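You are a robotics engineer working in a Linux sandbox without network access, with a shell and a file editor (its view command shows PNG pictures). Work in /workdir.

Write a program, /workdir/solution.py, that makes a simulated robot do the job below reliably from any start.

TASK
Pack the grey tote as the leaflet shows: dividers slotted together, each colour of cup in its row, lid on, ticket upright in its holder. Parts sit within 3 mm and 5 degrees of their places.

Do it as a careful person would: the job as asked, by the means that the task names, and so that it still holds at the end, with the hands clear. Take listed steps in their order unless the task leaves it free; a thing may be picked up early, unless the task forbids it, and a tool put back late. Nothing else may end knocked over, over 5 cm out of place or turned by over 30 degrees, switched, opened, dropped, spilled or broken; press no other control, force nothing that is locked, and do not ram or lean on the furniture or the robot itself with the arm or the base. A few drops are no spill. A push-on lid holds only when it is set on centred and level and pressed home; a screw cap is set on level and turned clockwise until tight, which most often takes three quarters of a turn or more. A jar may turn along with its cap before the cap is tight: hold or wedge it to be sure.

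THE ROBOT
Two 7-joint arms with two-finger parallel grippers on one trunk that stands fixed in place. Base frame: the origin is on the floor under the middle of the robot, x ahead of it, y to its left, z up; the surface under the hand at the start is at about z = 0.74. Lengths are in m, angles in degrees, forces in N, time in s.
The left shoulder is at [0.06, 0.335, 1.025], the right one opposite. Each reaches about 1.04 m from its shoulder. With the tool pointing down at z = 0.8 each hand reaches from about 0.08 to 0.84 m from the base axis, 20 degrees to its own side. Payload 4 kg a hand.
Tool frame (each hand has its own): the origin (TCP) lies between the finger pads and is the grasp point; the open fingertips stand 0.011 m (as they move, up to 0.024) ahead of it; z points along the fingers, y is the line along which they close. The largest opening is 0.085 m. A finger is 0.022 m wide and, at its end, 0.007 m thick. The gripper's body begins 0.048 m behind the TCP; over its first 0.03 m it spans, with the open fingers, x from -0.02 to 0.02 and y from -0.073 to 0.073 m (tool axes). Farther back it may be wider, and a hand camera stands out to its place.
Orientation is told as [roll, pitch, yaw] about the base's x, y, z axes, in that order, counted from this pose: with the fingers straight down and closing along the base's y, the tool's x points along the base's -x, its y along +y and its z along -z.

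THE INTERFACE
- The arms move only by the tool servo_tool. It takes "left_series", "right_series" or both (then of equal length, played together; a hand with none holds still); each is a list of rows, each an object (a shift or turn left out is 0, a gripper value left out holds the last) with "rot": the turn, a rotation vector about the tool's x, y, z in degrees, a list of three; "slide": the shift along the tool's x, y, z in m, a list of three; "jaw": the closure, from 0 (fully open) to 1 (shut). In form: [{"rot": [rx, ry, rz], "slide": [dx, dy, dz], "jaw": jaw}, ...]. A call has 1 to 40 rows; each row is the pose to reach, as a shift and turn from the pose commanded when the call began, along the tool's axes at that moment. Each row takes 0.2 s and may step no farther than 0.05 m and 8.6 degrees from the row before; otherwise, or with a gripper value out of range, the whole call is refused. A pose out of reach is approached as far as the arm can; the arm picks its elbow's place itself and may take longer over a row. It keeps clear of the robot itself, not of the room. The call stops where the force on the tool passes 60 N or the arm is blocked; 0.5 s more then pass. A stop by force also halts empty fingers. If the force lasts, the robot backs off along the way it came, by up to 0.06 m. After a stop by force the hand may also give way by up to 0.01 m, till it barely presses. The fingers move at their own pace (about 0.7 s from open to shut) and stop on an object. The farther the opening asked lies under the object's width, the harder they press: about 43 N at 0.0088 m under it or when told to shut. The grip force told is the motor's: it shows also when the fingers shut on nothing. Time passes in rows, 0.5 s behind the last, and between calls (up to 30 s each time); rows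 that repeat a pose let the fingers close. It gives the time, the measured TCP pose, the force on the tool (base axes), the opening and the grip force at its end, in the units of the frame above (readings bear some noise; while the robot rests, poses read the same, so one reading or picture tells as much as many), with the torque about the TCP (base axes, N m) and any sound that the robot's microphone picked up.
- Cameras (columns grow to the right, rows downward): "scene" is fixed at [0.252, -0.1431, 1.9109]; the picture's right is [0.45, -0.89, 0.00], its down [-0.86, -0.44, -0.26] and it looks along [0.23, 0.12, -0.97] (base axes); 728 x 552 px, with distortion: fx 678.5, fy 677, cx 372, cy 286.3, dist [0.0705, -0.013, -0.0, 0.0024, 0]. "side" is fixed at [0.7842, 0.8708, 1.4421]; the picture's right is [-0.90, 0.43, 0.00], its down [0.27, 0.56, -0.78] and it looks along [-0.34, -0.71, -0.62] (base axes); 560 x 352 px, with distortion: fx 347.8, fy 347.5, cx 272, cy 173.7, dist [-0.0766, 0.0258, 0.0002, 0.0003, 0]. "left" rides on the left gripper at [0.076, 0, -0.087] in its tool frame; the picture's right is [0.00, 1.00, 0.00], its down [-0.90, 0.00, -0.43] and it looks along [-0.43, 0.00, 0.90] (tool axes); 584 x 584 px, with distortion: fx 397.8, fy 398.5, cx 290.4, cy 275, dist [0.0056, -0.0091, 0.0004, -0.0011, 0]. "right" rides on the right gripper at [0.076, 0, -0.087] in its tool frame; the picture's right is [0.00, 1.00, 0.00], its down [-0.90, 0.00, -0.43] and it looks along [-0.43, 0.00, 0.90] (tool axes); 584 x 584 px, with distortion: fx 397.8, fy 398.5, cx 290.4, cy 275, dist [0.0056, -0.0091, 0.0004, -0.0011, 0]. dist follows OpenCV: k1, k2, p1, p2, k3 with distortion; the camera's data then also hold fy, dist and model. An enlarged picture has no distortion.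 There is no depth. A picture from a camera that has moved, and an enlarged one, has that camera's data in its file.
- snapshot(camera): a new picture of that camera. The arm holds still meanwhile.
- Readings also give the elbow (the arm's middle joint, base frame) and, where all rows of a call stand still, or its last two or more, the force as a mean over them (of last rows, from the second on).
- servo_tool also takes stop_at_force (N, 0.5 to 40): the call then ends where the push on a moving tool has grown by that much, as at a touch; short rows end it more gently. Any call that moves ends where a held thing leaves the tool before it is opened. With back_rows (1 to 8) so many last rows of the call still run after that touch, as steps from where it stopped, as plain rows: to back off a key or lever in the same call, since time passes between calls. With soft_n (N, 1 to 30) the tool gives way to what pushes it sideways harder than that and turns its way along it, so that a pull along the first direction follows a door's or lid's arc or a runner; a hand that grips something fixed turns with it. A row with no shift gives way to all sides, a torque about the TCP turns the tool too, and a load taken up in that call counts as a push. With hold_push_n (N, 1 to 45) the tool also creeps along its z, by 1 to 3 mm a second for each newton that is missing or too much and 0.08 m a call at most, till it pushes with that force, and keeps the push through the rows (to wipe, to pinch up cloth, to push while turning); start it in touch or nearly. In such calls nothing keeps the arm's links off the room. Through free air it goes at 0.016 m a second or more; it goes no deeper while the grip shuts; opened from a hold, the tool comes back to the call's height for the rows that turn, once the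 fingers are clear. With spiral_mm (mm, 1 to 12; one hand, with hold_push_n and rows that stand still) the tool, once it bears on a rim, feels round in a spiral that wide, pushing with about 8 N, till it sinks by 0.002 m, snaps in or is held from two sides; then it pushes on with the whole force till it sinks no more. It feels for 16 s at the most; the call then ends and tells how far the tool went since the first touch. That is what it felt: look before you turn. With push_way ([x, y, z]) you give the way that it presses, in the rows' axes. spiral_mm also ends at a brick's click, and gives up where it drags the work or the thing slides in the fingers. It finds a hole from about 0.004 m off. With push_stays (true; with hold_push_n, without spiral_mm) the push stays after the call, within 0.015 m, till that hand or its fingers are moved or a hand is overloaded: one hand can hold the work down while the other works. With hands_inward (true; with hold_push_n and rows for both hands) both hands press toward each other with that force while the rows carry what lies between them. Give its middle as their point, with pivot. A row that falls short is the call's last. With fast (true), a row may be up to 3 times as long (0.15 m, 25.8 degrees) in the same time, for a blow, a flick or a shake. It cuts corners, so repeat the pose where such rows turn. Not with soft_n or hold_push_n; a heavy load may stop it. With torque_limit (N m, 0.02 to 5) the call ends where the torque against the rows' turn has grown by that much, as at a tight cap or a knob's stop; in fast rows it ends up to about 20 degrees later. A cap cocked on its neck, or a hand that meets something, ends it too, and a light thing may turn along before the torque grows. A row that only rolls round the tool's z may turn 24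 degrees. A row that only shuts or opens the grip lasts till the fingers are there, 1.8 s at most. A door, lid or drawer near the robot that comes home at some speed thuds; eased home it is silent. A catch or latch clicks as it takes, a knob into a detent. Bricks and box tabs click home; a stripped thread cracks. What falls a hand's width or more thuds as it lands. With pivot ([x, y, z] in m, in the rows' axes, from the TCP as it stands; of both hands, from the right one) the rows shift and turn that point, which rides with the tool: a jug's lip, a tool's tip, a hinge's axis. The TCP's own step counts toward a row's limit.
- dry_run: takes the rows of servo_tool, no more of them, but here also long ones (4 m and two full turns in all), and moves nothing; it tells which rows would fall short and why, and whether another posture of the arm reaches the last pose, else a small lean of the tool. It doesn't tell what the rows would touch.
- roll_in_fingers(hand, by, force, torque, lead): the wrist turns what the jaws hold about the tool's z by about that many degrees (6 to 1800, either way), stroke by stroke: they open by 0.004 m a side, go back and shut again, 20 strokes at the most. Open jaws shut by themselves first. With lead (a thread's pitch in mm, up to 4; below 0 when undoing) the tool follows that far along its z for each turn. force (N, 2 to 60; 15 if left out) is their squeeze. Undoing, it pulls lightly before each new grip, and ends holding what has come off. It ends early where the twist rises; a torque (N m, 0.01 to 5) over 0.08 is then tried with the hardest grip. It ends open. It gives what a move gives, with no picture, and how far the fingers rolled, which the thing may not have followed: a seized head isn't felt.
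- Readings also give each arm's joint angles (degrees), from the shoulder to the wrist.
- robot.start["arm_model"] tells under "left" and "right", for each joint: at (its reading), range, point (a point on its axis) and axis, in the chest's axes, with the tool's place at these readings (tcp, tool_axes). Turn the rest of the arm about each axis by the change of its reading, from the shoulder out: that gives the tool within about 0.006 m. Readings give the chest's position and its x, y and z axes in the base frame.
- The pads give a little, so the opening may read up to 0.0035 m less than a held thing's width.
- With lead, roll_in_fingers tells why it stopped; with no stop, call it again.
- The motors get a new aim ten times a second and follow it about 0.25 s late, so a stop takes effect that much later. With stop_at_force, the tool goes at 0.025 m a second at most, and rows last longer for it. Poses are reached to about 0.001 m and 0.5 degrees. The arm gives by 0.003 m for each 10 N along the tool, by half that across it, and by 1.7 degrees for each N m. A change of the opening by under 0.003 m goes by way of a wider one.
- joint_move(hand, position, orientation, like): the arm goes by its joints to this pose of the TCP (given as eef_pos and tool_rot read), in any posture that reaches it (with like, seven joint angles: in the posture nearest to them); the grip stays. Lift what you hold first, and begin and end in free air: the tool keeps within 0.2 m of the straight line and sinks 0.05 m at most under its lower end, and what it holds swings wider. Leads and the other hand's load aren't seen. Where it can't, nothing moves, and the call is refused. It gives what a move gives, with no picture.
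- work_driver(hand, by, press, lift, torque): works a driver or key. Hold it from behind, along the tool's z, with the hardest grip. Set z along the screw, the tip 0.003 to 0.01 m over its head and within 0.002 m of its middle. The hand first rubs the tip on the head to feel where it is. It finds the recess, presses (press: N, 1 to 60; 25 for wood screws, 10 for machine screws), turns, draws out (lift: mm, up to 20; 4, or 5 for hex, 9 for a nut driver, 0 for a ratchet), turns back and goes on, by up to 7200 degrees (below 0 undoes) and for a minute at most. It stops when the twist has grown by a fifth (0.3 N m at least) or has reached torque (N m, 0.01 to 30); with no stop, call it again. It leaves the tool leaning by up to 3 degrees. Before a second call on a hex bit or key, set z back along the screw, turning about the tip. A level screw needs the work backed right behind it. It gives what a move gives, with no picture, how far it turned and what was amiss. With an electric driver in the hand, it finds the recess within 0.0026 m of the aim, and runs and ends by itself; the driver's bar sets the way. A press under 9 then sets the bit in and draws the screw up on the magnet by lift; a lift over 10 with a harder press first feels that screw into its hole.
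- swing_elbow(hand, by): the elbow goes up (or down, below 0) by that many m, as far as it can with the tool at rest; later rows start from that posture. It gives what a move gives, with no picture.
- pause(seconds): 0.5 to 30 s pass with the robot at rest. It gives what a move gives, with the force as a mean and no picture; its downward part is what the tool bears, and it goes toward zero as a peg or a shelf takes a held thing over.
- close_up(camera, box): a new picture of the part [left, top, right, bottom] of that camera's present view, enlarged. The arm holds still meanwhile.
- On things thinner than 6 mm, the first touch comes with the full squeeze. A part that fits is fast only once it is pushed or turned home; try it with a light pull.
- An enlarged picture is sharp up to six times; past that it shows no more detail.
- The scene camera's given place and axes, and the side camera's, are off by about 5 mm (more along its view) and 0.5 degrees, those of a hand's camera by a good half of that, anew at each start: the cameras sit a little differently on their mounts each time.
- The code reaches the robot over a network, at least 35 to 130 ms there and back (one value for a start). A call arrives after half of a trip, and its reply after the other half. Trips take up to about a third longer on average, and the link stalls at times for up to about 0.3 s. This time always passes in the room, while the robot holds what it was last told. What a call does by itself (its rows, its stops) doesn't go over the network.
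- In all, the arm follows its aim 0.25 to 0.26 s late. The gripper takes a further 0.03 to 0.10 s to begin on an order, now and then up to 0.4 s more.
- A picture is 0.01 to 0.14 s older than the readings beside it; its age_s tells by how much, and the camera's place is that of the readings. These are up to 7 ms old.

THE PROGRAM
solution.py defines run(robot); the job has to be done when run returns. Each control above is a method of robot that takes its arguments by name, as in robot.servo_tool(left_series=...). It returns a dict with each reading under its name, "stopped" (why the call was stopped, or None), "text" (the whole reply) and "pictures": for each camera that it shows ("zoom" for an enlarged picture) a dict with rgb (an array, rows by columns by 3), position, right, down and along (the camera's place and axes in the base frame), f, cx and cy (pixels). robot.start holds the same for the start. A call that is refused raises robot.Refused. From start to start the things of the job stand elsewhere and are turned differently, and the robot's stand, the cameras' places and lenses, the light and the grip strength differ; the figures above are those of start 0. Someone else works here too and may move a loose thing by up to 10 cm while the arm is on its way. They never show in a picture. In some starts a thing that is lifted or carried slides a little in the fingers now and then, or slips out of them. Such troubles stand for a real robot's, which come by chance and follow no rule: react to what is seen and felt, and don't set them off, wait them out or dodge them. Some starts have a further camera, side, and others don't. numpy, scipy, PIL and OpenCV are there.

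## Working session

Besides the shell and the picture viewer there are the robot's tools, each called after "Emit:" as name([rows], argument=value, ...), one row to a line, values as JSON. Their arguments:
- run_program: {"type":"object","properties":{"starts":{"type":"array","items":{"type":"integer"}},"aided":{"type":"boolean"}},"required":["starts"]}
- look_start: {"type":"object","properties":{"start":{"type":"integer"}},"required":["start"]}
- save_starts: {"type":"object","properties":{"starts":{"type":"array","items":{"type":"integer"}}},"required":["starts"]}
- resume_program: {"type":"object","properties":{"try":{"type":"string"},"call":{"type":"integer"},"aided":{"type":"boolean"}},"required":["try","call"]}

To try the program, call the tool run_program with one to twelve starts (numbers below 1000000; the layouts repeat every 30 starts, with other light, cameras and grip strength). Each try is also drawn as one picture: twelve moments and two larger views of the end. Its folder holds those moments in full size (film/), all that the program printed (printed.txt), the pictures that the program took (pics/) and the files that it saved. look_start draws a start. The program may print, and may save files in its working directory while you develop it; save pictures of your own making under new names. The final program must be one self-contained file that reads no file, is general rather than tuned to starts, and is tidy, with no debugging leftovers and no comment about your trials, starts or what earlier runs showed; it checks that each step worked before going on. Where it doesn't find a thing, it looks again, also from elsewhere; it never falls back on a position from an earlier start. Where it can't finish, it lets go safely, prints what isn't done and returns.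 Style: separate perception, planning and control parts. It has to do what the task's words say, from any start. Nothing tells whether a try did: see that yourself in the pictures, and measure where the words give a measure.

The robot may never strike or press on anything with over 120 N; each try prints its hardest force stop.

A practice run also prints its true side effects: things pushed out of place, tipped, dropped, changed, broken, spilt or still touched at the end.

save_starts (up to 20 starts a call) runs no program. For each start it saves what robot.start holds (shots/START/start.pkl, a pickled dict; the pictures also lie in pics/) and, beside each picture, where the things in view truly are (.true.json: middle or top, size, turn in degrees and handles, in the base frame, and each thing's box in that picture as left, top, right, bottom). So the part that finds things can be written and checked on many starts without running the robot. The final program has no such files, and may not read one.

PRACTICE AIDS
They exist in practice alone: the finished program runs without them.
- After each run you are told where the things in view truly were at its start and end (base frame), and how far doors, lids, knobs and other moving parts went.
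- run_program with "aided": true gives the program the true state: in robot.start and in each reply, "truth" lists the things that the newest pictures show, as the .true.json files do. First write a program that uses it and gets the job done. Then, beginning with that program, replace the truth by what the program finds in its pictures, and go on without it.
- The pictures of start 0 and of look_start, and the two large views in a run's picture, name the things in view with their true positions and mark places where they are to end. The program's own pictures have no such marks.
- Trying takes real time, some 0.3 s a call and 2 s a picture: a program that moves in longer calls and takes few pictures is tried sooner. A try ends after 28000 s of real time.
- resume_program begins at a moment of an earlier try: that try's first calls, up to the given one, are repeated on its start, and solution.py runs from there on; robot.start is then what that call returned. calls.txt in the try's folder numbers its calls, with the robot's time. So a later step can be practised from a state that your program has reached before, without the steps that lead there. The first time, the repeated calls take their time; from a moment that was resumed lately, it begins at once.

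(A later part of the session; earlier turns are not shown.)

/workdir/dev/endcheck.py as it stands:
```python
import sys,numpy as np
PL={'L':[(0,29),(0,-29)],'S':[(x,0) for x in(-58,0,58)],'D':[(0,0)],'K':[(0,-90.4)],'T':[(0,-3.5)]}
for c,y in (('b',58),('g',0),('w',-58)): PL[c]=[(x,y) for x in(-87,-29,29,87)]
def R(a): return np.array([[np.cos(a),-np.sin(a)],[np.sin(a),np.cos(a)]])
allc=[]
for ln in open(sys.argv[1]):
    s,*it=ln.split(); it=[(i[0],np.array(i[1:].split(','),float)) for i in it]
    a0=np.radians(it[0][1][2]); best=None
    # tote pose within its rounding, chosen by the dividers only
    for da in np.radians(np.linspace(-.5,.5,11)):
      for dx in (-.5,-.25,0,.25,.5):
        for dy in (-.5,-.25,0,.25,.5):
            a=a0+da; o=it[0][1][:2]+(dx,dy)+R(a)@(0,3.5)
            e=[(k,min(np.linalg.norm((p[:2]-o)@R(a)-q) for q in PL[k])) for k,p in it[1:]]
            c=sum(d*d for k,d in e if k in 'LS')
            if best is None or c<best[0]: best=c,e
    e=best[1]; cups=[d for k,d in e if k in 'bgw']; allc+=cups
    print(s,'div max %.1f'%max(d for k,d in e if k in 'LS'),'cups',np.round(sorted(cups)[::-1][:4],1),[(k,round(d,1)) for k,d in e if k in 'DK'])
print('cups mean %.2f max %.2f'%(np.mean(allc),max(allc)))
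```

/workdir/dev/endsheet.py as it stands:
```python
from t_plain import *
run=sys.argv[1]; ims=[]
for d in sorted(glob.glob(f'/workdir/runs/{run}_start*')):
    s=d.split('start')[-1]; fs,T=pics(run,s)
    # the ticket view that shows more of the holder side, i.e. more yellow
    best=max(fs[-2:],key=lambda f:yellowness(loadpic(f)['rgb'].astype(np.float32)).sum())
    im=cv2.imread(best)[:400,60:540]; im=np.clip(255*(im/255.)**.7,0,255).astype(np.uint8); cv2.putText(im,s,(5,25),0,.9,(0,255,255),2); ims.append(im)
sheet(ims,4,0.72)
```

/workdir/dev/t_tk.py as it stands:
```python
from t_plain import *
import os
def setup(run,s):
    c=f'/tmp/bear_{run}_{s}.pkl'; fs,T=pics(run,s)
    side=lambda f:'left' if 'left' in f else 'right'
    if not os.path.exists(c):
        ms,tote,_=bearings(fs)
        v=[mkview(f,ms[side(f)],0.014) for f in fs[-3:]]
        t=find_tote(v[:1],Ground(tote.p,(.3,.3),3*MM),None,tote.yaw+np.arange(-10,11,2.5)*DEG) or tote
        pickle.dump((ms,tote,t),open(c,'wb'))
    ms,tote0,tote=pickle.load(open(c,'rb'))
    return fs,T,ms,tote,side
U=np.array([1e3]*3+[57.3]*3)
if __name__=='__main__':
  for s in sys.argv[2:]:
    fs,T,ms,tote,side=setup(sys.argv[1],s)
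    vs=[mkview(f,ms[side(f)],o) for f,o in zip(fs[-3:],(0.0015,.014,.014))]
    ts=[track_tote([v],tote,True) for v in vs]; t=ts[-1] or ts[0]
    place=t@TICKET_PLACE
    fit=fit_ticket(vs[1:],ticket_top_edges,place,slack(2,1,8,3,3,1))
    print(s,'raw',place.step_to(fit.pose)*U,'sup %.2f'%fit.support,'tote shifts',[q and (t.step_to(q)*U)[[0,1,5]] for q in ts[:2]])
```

View /workdir/v/b.png

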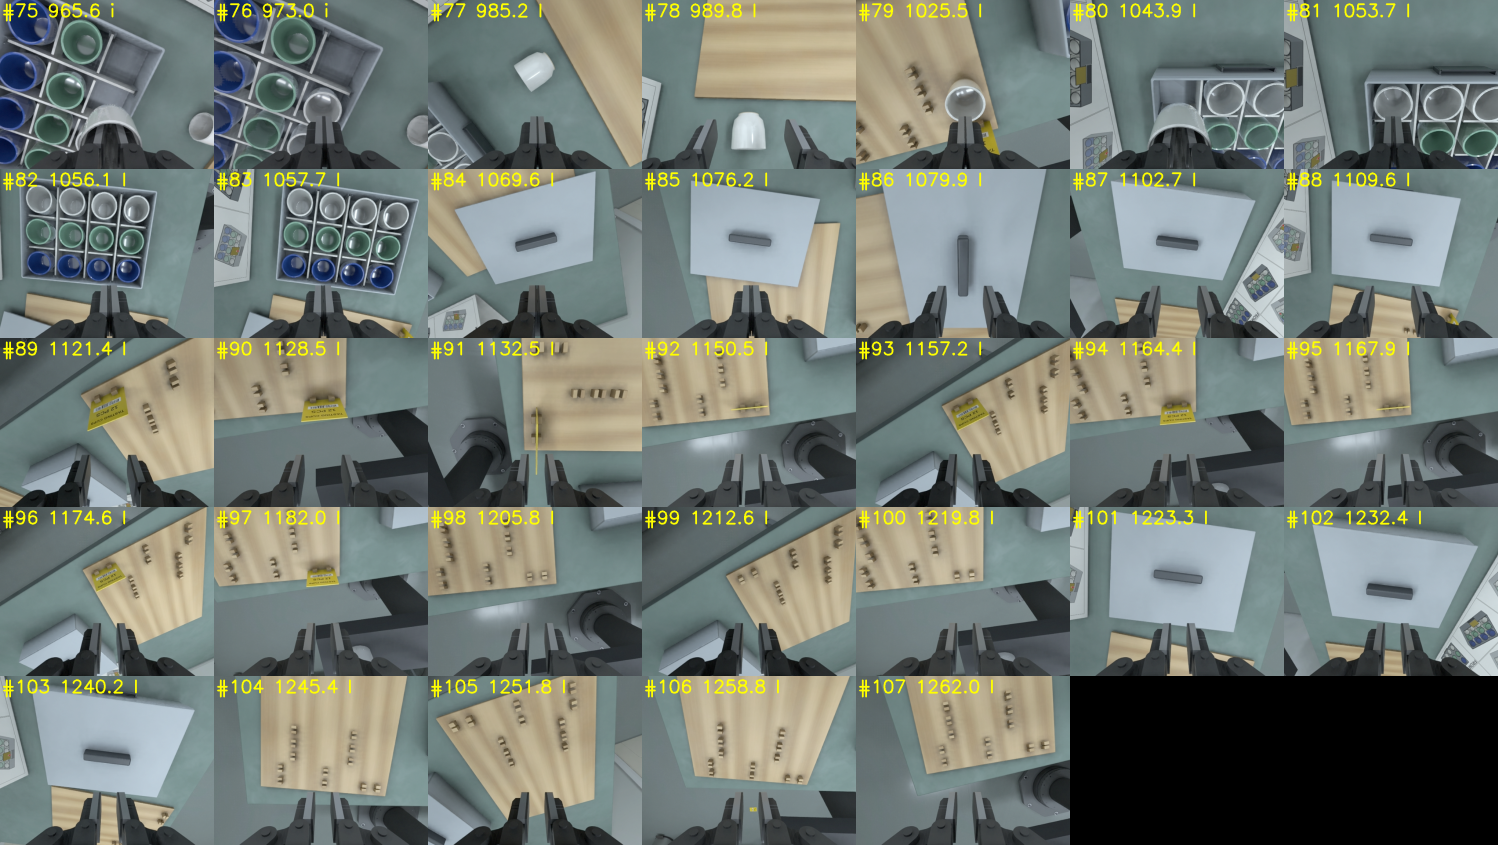

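```bash
cd /workdir; awk '$2>1128 && $2<1151 || $2>1181 && $2<1207' runs/046_start402/calls.txt; ls runs/046_start402 runs/046_start402/film; cat src/g_control.py; grep -n "ticket" src/e_plan.py
```

```text
658 1128.3 s servo_tool
659 1128.5 s snapshot
660 1132.3 s servo_tool
661 1132.5 s snapshot
662 1133.6 s servo_tool
663 1134.5 s servo_tool
664 1135.3 s servo_tool
665 1136.2 s servo_tool
666 1137.0 s servo_tool
667 1137.9 s servo_tool
668 1138.7 s servo_tool
669 1140.3 s servo_tool
670 1141.2 s servo_tool
671 1142.0 s servo_tool
672 1143.2 s servo_tool
673 1145.3 s servo_tool
674 1146.3 s servo_tool
675 1150.4 s servo_tool
676 1150.5 s snapshot
689 1181.7 s servo_tool
690 1182.0 s snapshot
691 1184.7 s swing_elbow
692 1188.6 s servo_tool
693 1189.6 s servo_tool
694 1190.5 s servo_tool
695 1191.5 s servo_tool
696 1193.0 s servo_tool
697 1193.8 s servo_tool
698 1194.7 s servo_tool
699 1195.5 s servo_tool
700 1196.4 s servo_tool
701 1197.2 s servo_tool
702 1198.4 s servo_tool
703 1200.6 s servo_tool
704 1201.7 s servo_tool
705 1205.7 s servo_tool
706 1205.8 s snapshot
runs/046_start402:
calls.txt
film
film.png
pics
printed.txt
solution.py

runs/046_start402/film:
00_0s.png
01_56s.png
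02_94s.png
03_169s.png
04_265s.png
05_367s.png
06_573s.png
07_748s.png
08_924s.png
09_1137s.png
10_1329s.png
11_1610s.png


# ================================================================== control


class Setback(Exception):
    """A step went wrong; the scene has to be looked at again before going on."""


class Lost(Setback):
    """What the hand held has left it."""


# A picture that shows too little can also make a computation fail.
TROUBLES = (Setback, ValueError, cv2.error)


def jaw_for(opening):
    """The closure that gives this opening."""
    openings, closures = (0, 13, 16.7, 25.5, 34.4, 55.5, 59.5, 85), (1, 0.845, 0.8, 0.7, 0.6, 0.35, 0.3, 0)
    return float(np.interp(opening / MM, openings, closures))


class Arm:
    """One arm: its readings, its moves and its camera.

    Rows count from the commanded pose, which is not told; aim estimates it. Each
    move ends with an error of its own, so aim takes over only a share of that.
    """

    def __init__(self, robot, side):
        self.robot, self.side, self.mount = robot, side, Mount()
        self.load, self.grip = None, None
        self.read(robot.start)
        self.aim = self.tool

    def read(self, reply):
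        def value(name):
            return reply[f"{self.side}_{name}"]

        axes = Rotation.from_euler("xyz", value("tool_rot"), degrees=True).as_matrix()
        self.tool = Pose(value("eef_pos"), axes @ DOWN)
        self.opening = value("width")
        self.elbow, self.joints = np.array(value("elbow")), np.array(value("joint angles")) * DEG
        roll = self.joints[6]
        self.twist = bearing(self.side, self.tool) + np.pi + (-roll if self.side == "left" else roll)

    @property
    def sag(self):
        """How far the elbow has swung away from straight up, about the line from shoulder to wrist."""
        way = unit(wrist(self.tool) - SHOULDERS[self.side])
        return angle_between(np.cross(way, self.elbow - SHOULDERS[self.side]), np.cross(way, Z))

    @property
    def wound(self):
        """Whether the arm is twisted in itself, which brings its joints to their stops early."""
        return np.abs(self.joints[[0, 2, 4]]).max() > 95 * DEG

    @property
    def bulk(self):
        return bulk(self.opening, self.load)

    def order(self, control, **arguments):
        try:
            reply = control(**arguments)
        except self.robot.Refused as refusal:
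            raise Setback(f"the {self.side} arm refused: {refusal}") from None
        self.read(reply)
        return reply

    def send(self, rows, **options):
        """Plays rows; tells why they were stopped, if they were."""
        reply = self.order(self.robot.servo_tool, **{f"{self.side}_series": rows}, **options)
        if reply["stopped"] or "hold_push_n" in options:
            self.aim = self.tool
        if self.load and "left the tool" in (reply["stopped"] or ""):
            raise (Setback if self.holds() else Lost)(f"the {self.load.name} slipped in the fingers")
        return reply["stopped"]

    def follow(self, goals, stride, swivel, opening=None, **options):
        poses = list(path(self.side, self.aim, self.twist, goals, stride, swivel))
        for first in range(0, len(poses), 16):
            if len(poses) > 9 and not options and self.sag > 20 * DEG:
                self.raise_elbow()
            steps = [self.aim.step_to(pose) for pose in poses[first:first + 16]]
            rows = [{"slide": step[:3].tolist(), "rot": (step[3:] / DEG).tolist()} for step in steps]
            if opening is not None:
                rows[0]["jaw"] = jaw_for(opening)
            stopped = self.send(rows, **options)
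            if stopped:
                return stopped
            self.aim = self.aim @ Pose.of(steps[-1])
        error = self.aim.step_to(self.tool)
        self.aim = self.aim @ Pose.of(error * (1 if norm(error[:3]) > 0.012 else 0.4 if len(poses) == 1 else 0.15))
        return None

    def move(self, *goals, stride=0.035, opening=None, within=0.02):
        """Moves through free air by way of these poses."""
        stopped = self.follow(goals, stride, 7 * DEG, opening)
        if not stopped and norm(self.tool.p - goals[-1].p) > 0.012:
            self.raise_elbow()
            stopped = self.follow(goals[-1:], 0.01, 3 * DEG)
        if stopped or norm(self.tool.p - goals[-1].p) > within:
            raise Setback(f"the {self.side} arm did not get there: {stopped or 'it fell short'}")

    def feel(self, goal, force, stride=0.005):
        """Moves slowly to the goal; tells whether it met this force on the way."""
        return bool(self.follow([goal], stride, 3 * DEG, stop_at_force=force))

    def settle(self, goal, within=0.6 * MM):
        """Corrects what is left of the last move's error."""
        for _ in range(6):
            error = self.tool.step_to(goal)
            if norm(error[:3] @ self.tool.R[:2].T) < within and norm(error[:3]) < 2 * within \
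                    and norm(error[3:]) < 0.3 * DEG:
                break
            self.move(goal, stride=0.005)

    def lower(self, goal, clearance, force, up=Z):
        """Comes straight down on the goal, slowly over the last stretch; gives the height that is left."""
        above = goal.shifted(up * clearance)
        self.move(above, stride=0.012)
        self.settle(above, MM)
        self.feel(goal, force, 0.02)
        return (self.tool.p - goal.p) @ up

    def thread(self, goal, ways, span, within, mouth=8 * MM, force=3.5):
        """Feels for a narrow opening under the load, up to span mm along these ways; tells whether it sank in.

        Over the depth of the mouth it goes slowly and stops at this force.
        """
        shifts = [sign * step * MM * way for step in range(1, span + 1) for way in ways for sign in (-1, 1)]
        height = self.tool.p[2] + 2 * MM
        for aim in [goal, goal] + [goal.shifted(shift) for shift in shifts]:
            self.settle(Pose((*aim.p[:2], height), aim.R), 0.5 * MM)
            if not self.feel(Pose((*aim.p[:2], height - mouth), aim.R), force, 2 * MM):
                self.feel(aim, 5, 3 * MM)
            if self.tool.p[2] - goal.p[2] < within:
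                return True
            height = self.tool.p[2] + 3 * MM
        return False

    def press(self, force, rows=6):
        """Presses straight down, then eases off."""
        down = -Z @ self.tool.R
        self.send([{"slide": [0, 0, 0]}] * rows, hold_push_n=force, push_way=down.tolist())
        self.send([{"slide": (-down * force * 0.5 * MM).tolist()}])

    def rub(self, shifts, force):
        """Moves by way of these level shifts while it presses down."""
        rows = [{"slide": (shift @ self.aim.R).tolist()} for shift in shifts]
        self.send(rows, hold_push_n=force, push_way=(-Z @ self.aim.R).tolist())

    def set_fingers(self, opening):
        self.send([{"jaw": jaw_for(opening)}])

    def holds(self):
        return self.grip is not None and self.grip.reads[0] < self.opening < self.grip.reads[1]

    def may_hold(self):
        """Fingers that are spread within a cup can give way, so their opening does not prove that it is gone."""
        return self.load is not None and (self.holds() or self.grip.sunk > 0)

    def check_hold(self):
        if not self.may_hold():
            raise Lost(f"the {self.load.name} is not in the fingers")

    def raise_elbow(self):
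        self.order(self.robot.swing_elbow, hand=self.side, by=0.15)

    def unwind(self):
        angles = Rotation.from_matrix(self.tool.R @ DOWN).as_euler("xyz", degrees=True)
        self.order(self.robot.joint_move, hand=self.side, position=self.tool.p.tolist(), orientation=angles.tolist(),
                   like=[0, 5, 0, 110, 0, 65, 0])
        self.aim = self.tool

    def look(self):
        picture = self.robot.snapshot(camera=self.side)["pictures"][self.side]
        return View(picture, self.mount, self.opening, self.grip.sunk if self.load else 0.0)


class Mover:
    """Takes the arms about the scene, clear of what stands in it."""

    def __init__(self, robot, scene):
        self.scene = scene
        self.arms = {side: Arm(robot, side) for side in SHOULDERS}

    def arm(self, side):
        """The arm of this side, ready to work and with the other one out of its way."""
        if self.arms[side].wound and not self.arms[side].load:
            self.park(self.arms[side])
        self.park(self.arms[opposite(side)])
        return self.arms[side]

    def arm_at(self, spot):
        """The arm whose hand is nearest to this spot, with the other one out of its way."""
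        return self.arm(min(self.arms, key=lambda side: norm((self.arms[side].tool.p - spot)[:2])))

    def park(self, arm):
        if norm(arm.tool.p - PARKS[arm.side].p) > 0.03:
            self.travel(arm, [PARKS[arm.side]])
            if arm.wound and not arm.load:
                arm.unwind()

    def lift(self, arm, spare=0.0):
        """Raises the hand until it and its load are clear of all things, with this height to spare."""
        clear = self.scene.terrain().hover(arm.tool, arm.bulk).shifted(Z * spare)
        if clear.p[2] > arm.tool.p[2] + 8 * MM:
            arm.move(clear, stride=0.012)

    def travel(self, arm, goals, opening=None, within=0.02):
        """Goes to the first of the goals to which there is a clear way."""
        terrain = self.scene.terrain()
        points = arm.bulk if opening is None else np.concatenate([arm.bulk, bulk(opening)])
        if not terrain.room(arm.tool(points)):
            arm.move(terrain.hover(arm.tool, points), stride=0.012)
        for goal in itertools.islice(goals, 4):
            way = route(arm.side, arm.tool, arm.twist, goal, terrain, points)
            if way:
                return arm.move(*way, opening=opening, within=within)
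        raise Setback(f"the {arm.side} arm has no clear way")

    def hover(self, arm, tool, opening=None, peek=0.0):
        """Goes over the pose; if it can, by peek along the tool's x from there."""
        terrain, points = self.scene.terrain(), arm.bulk if opening is None else bulk(opening)
        self.travel(arm, (terrain.hover(tool @ Pose(X * shift), points) for shift in (peek, 0)), opening)

    def look_at(self, arm, target, distance, slant=(0, 0, 0), twists=None, opening=None):
        points = arm.bulk if opening is None else bulk(opening)
        self.travel(arm, viewpoints(arm.side, arm.tool, np.array(target), distance, self.scene.terrain(),
                                    points, slant, twists), opening, 0.08)
        return arm.look()
331:    "ticket": edge_grips(TICKET[2], TICKET[1], 0.016, (0,), 0.014, (0.0005, 0.003))}
417:    for kind, place in DIVIDER_PLACES + cup_places + [("lid", LID_PLACE), ("ticket", TICKET_PLACE)]:
508:    along, slope = plate.pose.R.T[[2, 0] if plate.kind == "ticket" else [0, 2]]
520:               "ticket": (0,)}[kind]
530:                     "short divider": (SHORT[2], (15, 45, 58, 70, 80)), "ticket": (TICKET[0], (8, 20))}[kind]
610:    length = TICKET[2] if plate.kind == "ticket" else PLATES[plate.kind][0]
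```

```bash
cd /workdir; cat > dev/truth046.txt <<'E'
396 T688,-43,79 L657,-37 L714,-48 S685,-42 S674,-100 S697,14 w748,-25 w759,33 w726,-140 g691,-15 g668,-128 g702,42 b612,-117 b623,-59 b633,-3 D686,-42
397 T516,75,-90 L549,75 L491,75 S520,75 S519,133 S519,17 w462,46 w461,104 w461,-12 w460,163 g519,163 g519,47 g519,104 g520,-13 b578,-12 b577,104
398 T532,2,-146 L550,-25 L518,23 S534,-1 S582,32 S486,-33 w574,96 w478,31 w429,-2 w525,63 g462,-49 g559,16 g606,49 g510,-18 b592,-33 b495,-98
399 T635,148,170 L630,116 L640,174 S635,146 S693,135 S577,155 w674,198 w731,189 w559,217 g549,161 g721,130 g663,141 g607,149 b539,104 b711,74 b596,93
400 T496,-51,78 L465,-44 L522,-56 S494,-50 S481,-107 S506,7 w556,-34 w568,22 w532,-147 w544,-90 g475,-134 g487,-79 g511,35 g499,-21 b430,-66 b455,47
401 T655,27,-178 L656,-5 L654,53 S655,24 S713,25 S597,22 w740,85 w624,81 w683,83 w565,79 g626,23 g567,20 g742,27 g683,25 b686,-34 b569,-37
402 T581,199,1 L581,232 L582,174 S581,203 S523,201 S639,203 w554,145 w495,143 w670,147 g552,202 g670,204 g495,201 g609,203 b609,262 b551,262 b493,258
403 T708,-11,-71 L739,-1 L684,-19 S712,-10 S693,45 S730,-64 w666,-57 w686,-112 w629,55 w646,-2 g684,72 g701,17 g720,-37 g739,-92 b757,37 b775,-19
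404 T659,-57,-72 L690,-47 L635,-66 S663,-57 S644,-2 S681,-111 w581,8 w597,-48 w617,-102 w635,-158 g654,-30 g690,-138 g635,28 g672,-84 b746,-122 b708,-10
405 T537,-20,93 L505,-22 L563,-19 S534,-21 S537,-78 S531,38 w593,-46 w596,-104 w591,11 w588,69 g538,-108 g530,67 g532,9 g535,-49 b480,-111 b473,6
406 T559,96,-152 L574,68 L547,119 S560,93 S612,121 S509,67 w508,131 w456,105 g534,81 g638,134 g484,54 g585,106 b510,2 b664,83 b561,27 b612,55
407 T578,44,62 L549,59 L601,32 S575,45 S548,-6 S603,97 w667,95 w639,43 w612,-7 g616,122 g533,-32 g589,70 g561,20 b537,100 b482,-4 b564,151
E
python3 dev/endcheck.py dev/truth046.txt; cd dev; python3 endsheet.py 046; python3 t_tk.py 046 396 397 398 399 400 401 403 404 405 406 407 | cut -c1-60
```

```text
396 div max 0.6 cups [1.6 1.3 1.  0.9] [('D', np.float64(1.1))]
397 div max 0.5 cups [1.8 1.1 1.1 1.1] []
398 div max 0.5 cups [1.6 1.3 1.2 0.9] []
399 div max 1.0 cups [1.7 1.3 1.2 1.2] []
400 div max 0.9 cups [1.1 0.9 0.8 0.7] []
401 div max 0.4 cups [1.7 1.5 1.2 1. ] []
402 div max 0.6 cups [2.  1.8 1.3 1.3] []
403 div max 0.9 cups [2.  1.7 1.4 1.1] []
404 div max 0.7 cups [1.9 1.7 1.5 1.3] []
405 div max 0.6 cups [1.6 0.9 0.9 0.8] []
406 div max 0.7 cups [1.7 1.4 1.3 1.2] []
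407 div max 0.7 cups [1.9 1.8 1.4 1.3] []
cups mean 0.92 max 2.02
396 raw [-0.5  -0.03 -0.79  0.11 -0.18  0.17] sup 0.91 tote 
397 raw [ 0.18 -0.01 -0.13  0.32 -0.01 -0.05] sup 0.89 tote 
398 raw [ 0.23 -0.06  0.65  0.21 -0.01  0.06] sup 0.84 tote 
399 raw [ 1.2  -0.1  -0.37  1.73 -0.11  0.08] sup 0.92 tote 
400 raw [-0.83  0.14 -1.04  0.02 -0.07 -0.12] sup 0.86 tote 
401 raw [-0.27 -0.07 -0.92  0.33 -0.14  0.  ] sup 0.89 tote 
403 raw [-0.14  0.05 -1.99  0.97  0.22  0.16] sup 0.86 tote 
404 raw [ 0.13 -0.03 -0.56 -0.38 -0.18  0.07] sup 0.91 tote 
405 raw [ 0.51 -0.02 -0.49  0.96 -0.04 -0.11] sup 0.86 tote 
406 raw [ 0.59  0.04 -0.18  0.72 -0.19  0.1 ] sup 0.88 tote 
407 raw [-0.02  0.06  0.15 -0.39  0.23  0.15] sup 0.95 tote 
```

View /workdir/v/a.png

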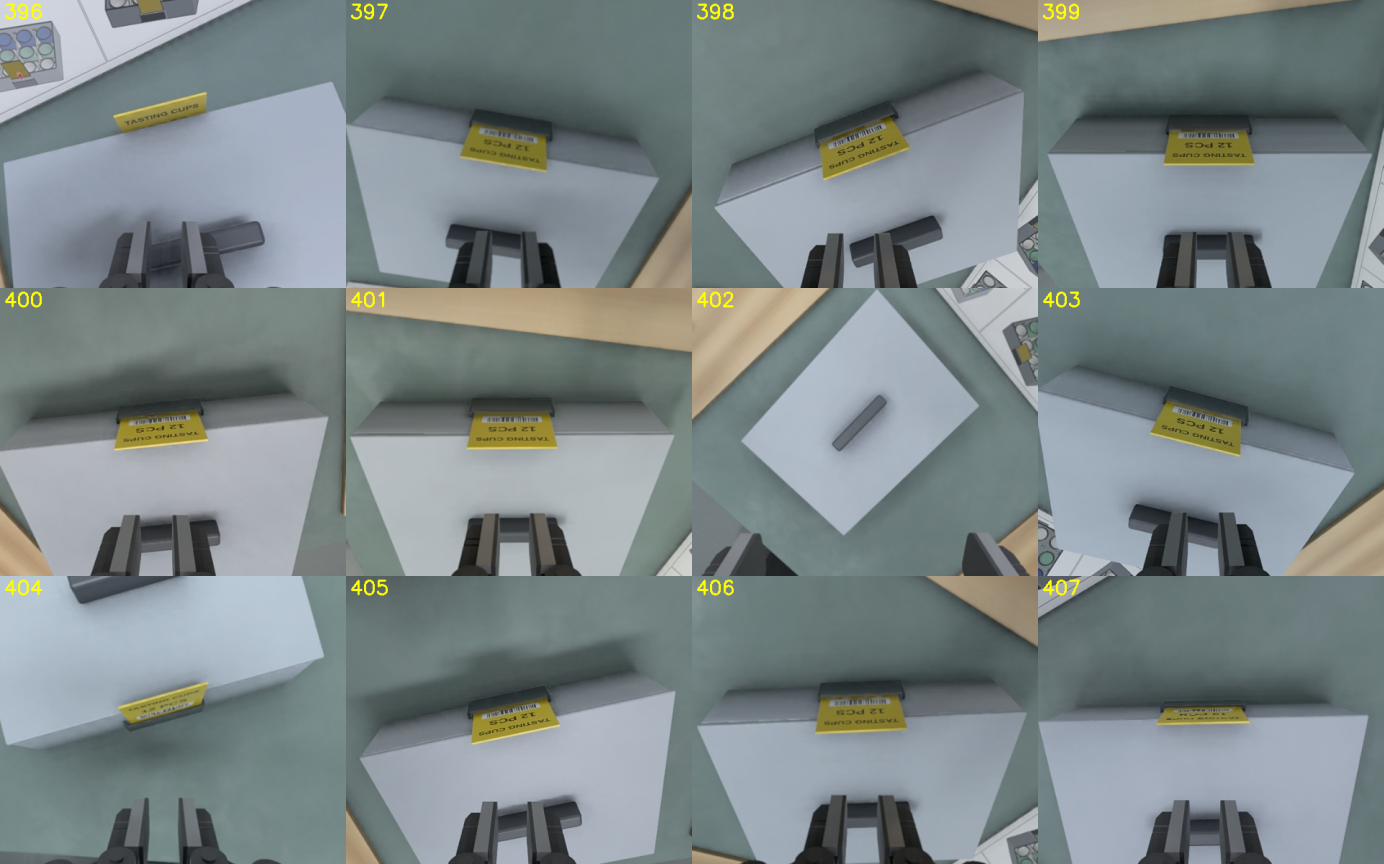

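```bash
cd /workdir; ls; md5sum solution.py; diff -r src src_046 && echo same; wc -l solution.py src/*; python3 dev/lint.py
```

```text
dev
log.txt
pics
runs
shots
solution.py
src
src_016
src_021
src_023
src_024
src_026
src_027b
src_030
src_031
src_034
src_038
src_041
src_042
src_045
src_046
start0
v
51fea2dc6da88151ed8bc32fab2344f6  solution.py
same
  2606 solution.py
   242 src/a_head.py
   334 src/b_view.py
   580 src/c_find.py
   653 src/e_plan.py
   233 src/g_control.py
   564 src/j_job.py
  5212 total
unused: ['run', '__call__', '__matmul__']
cup_rim_edges {'pose', 'view'}
attrs never read: set() []
```

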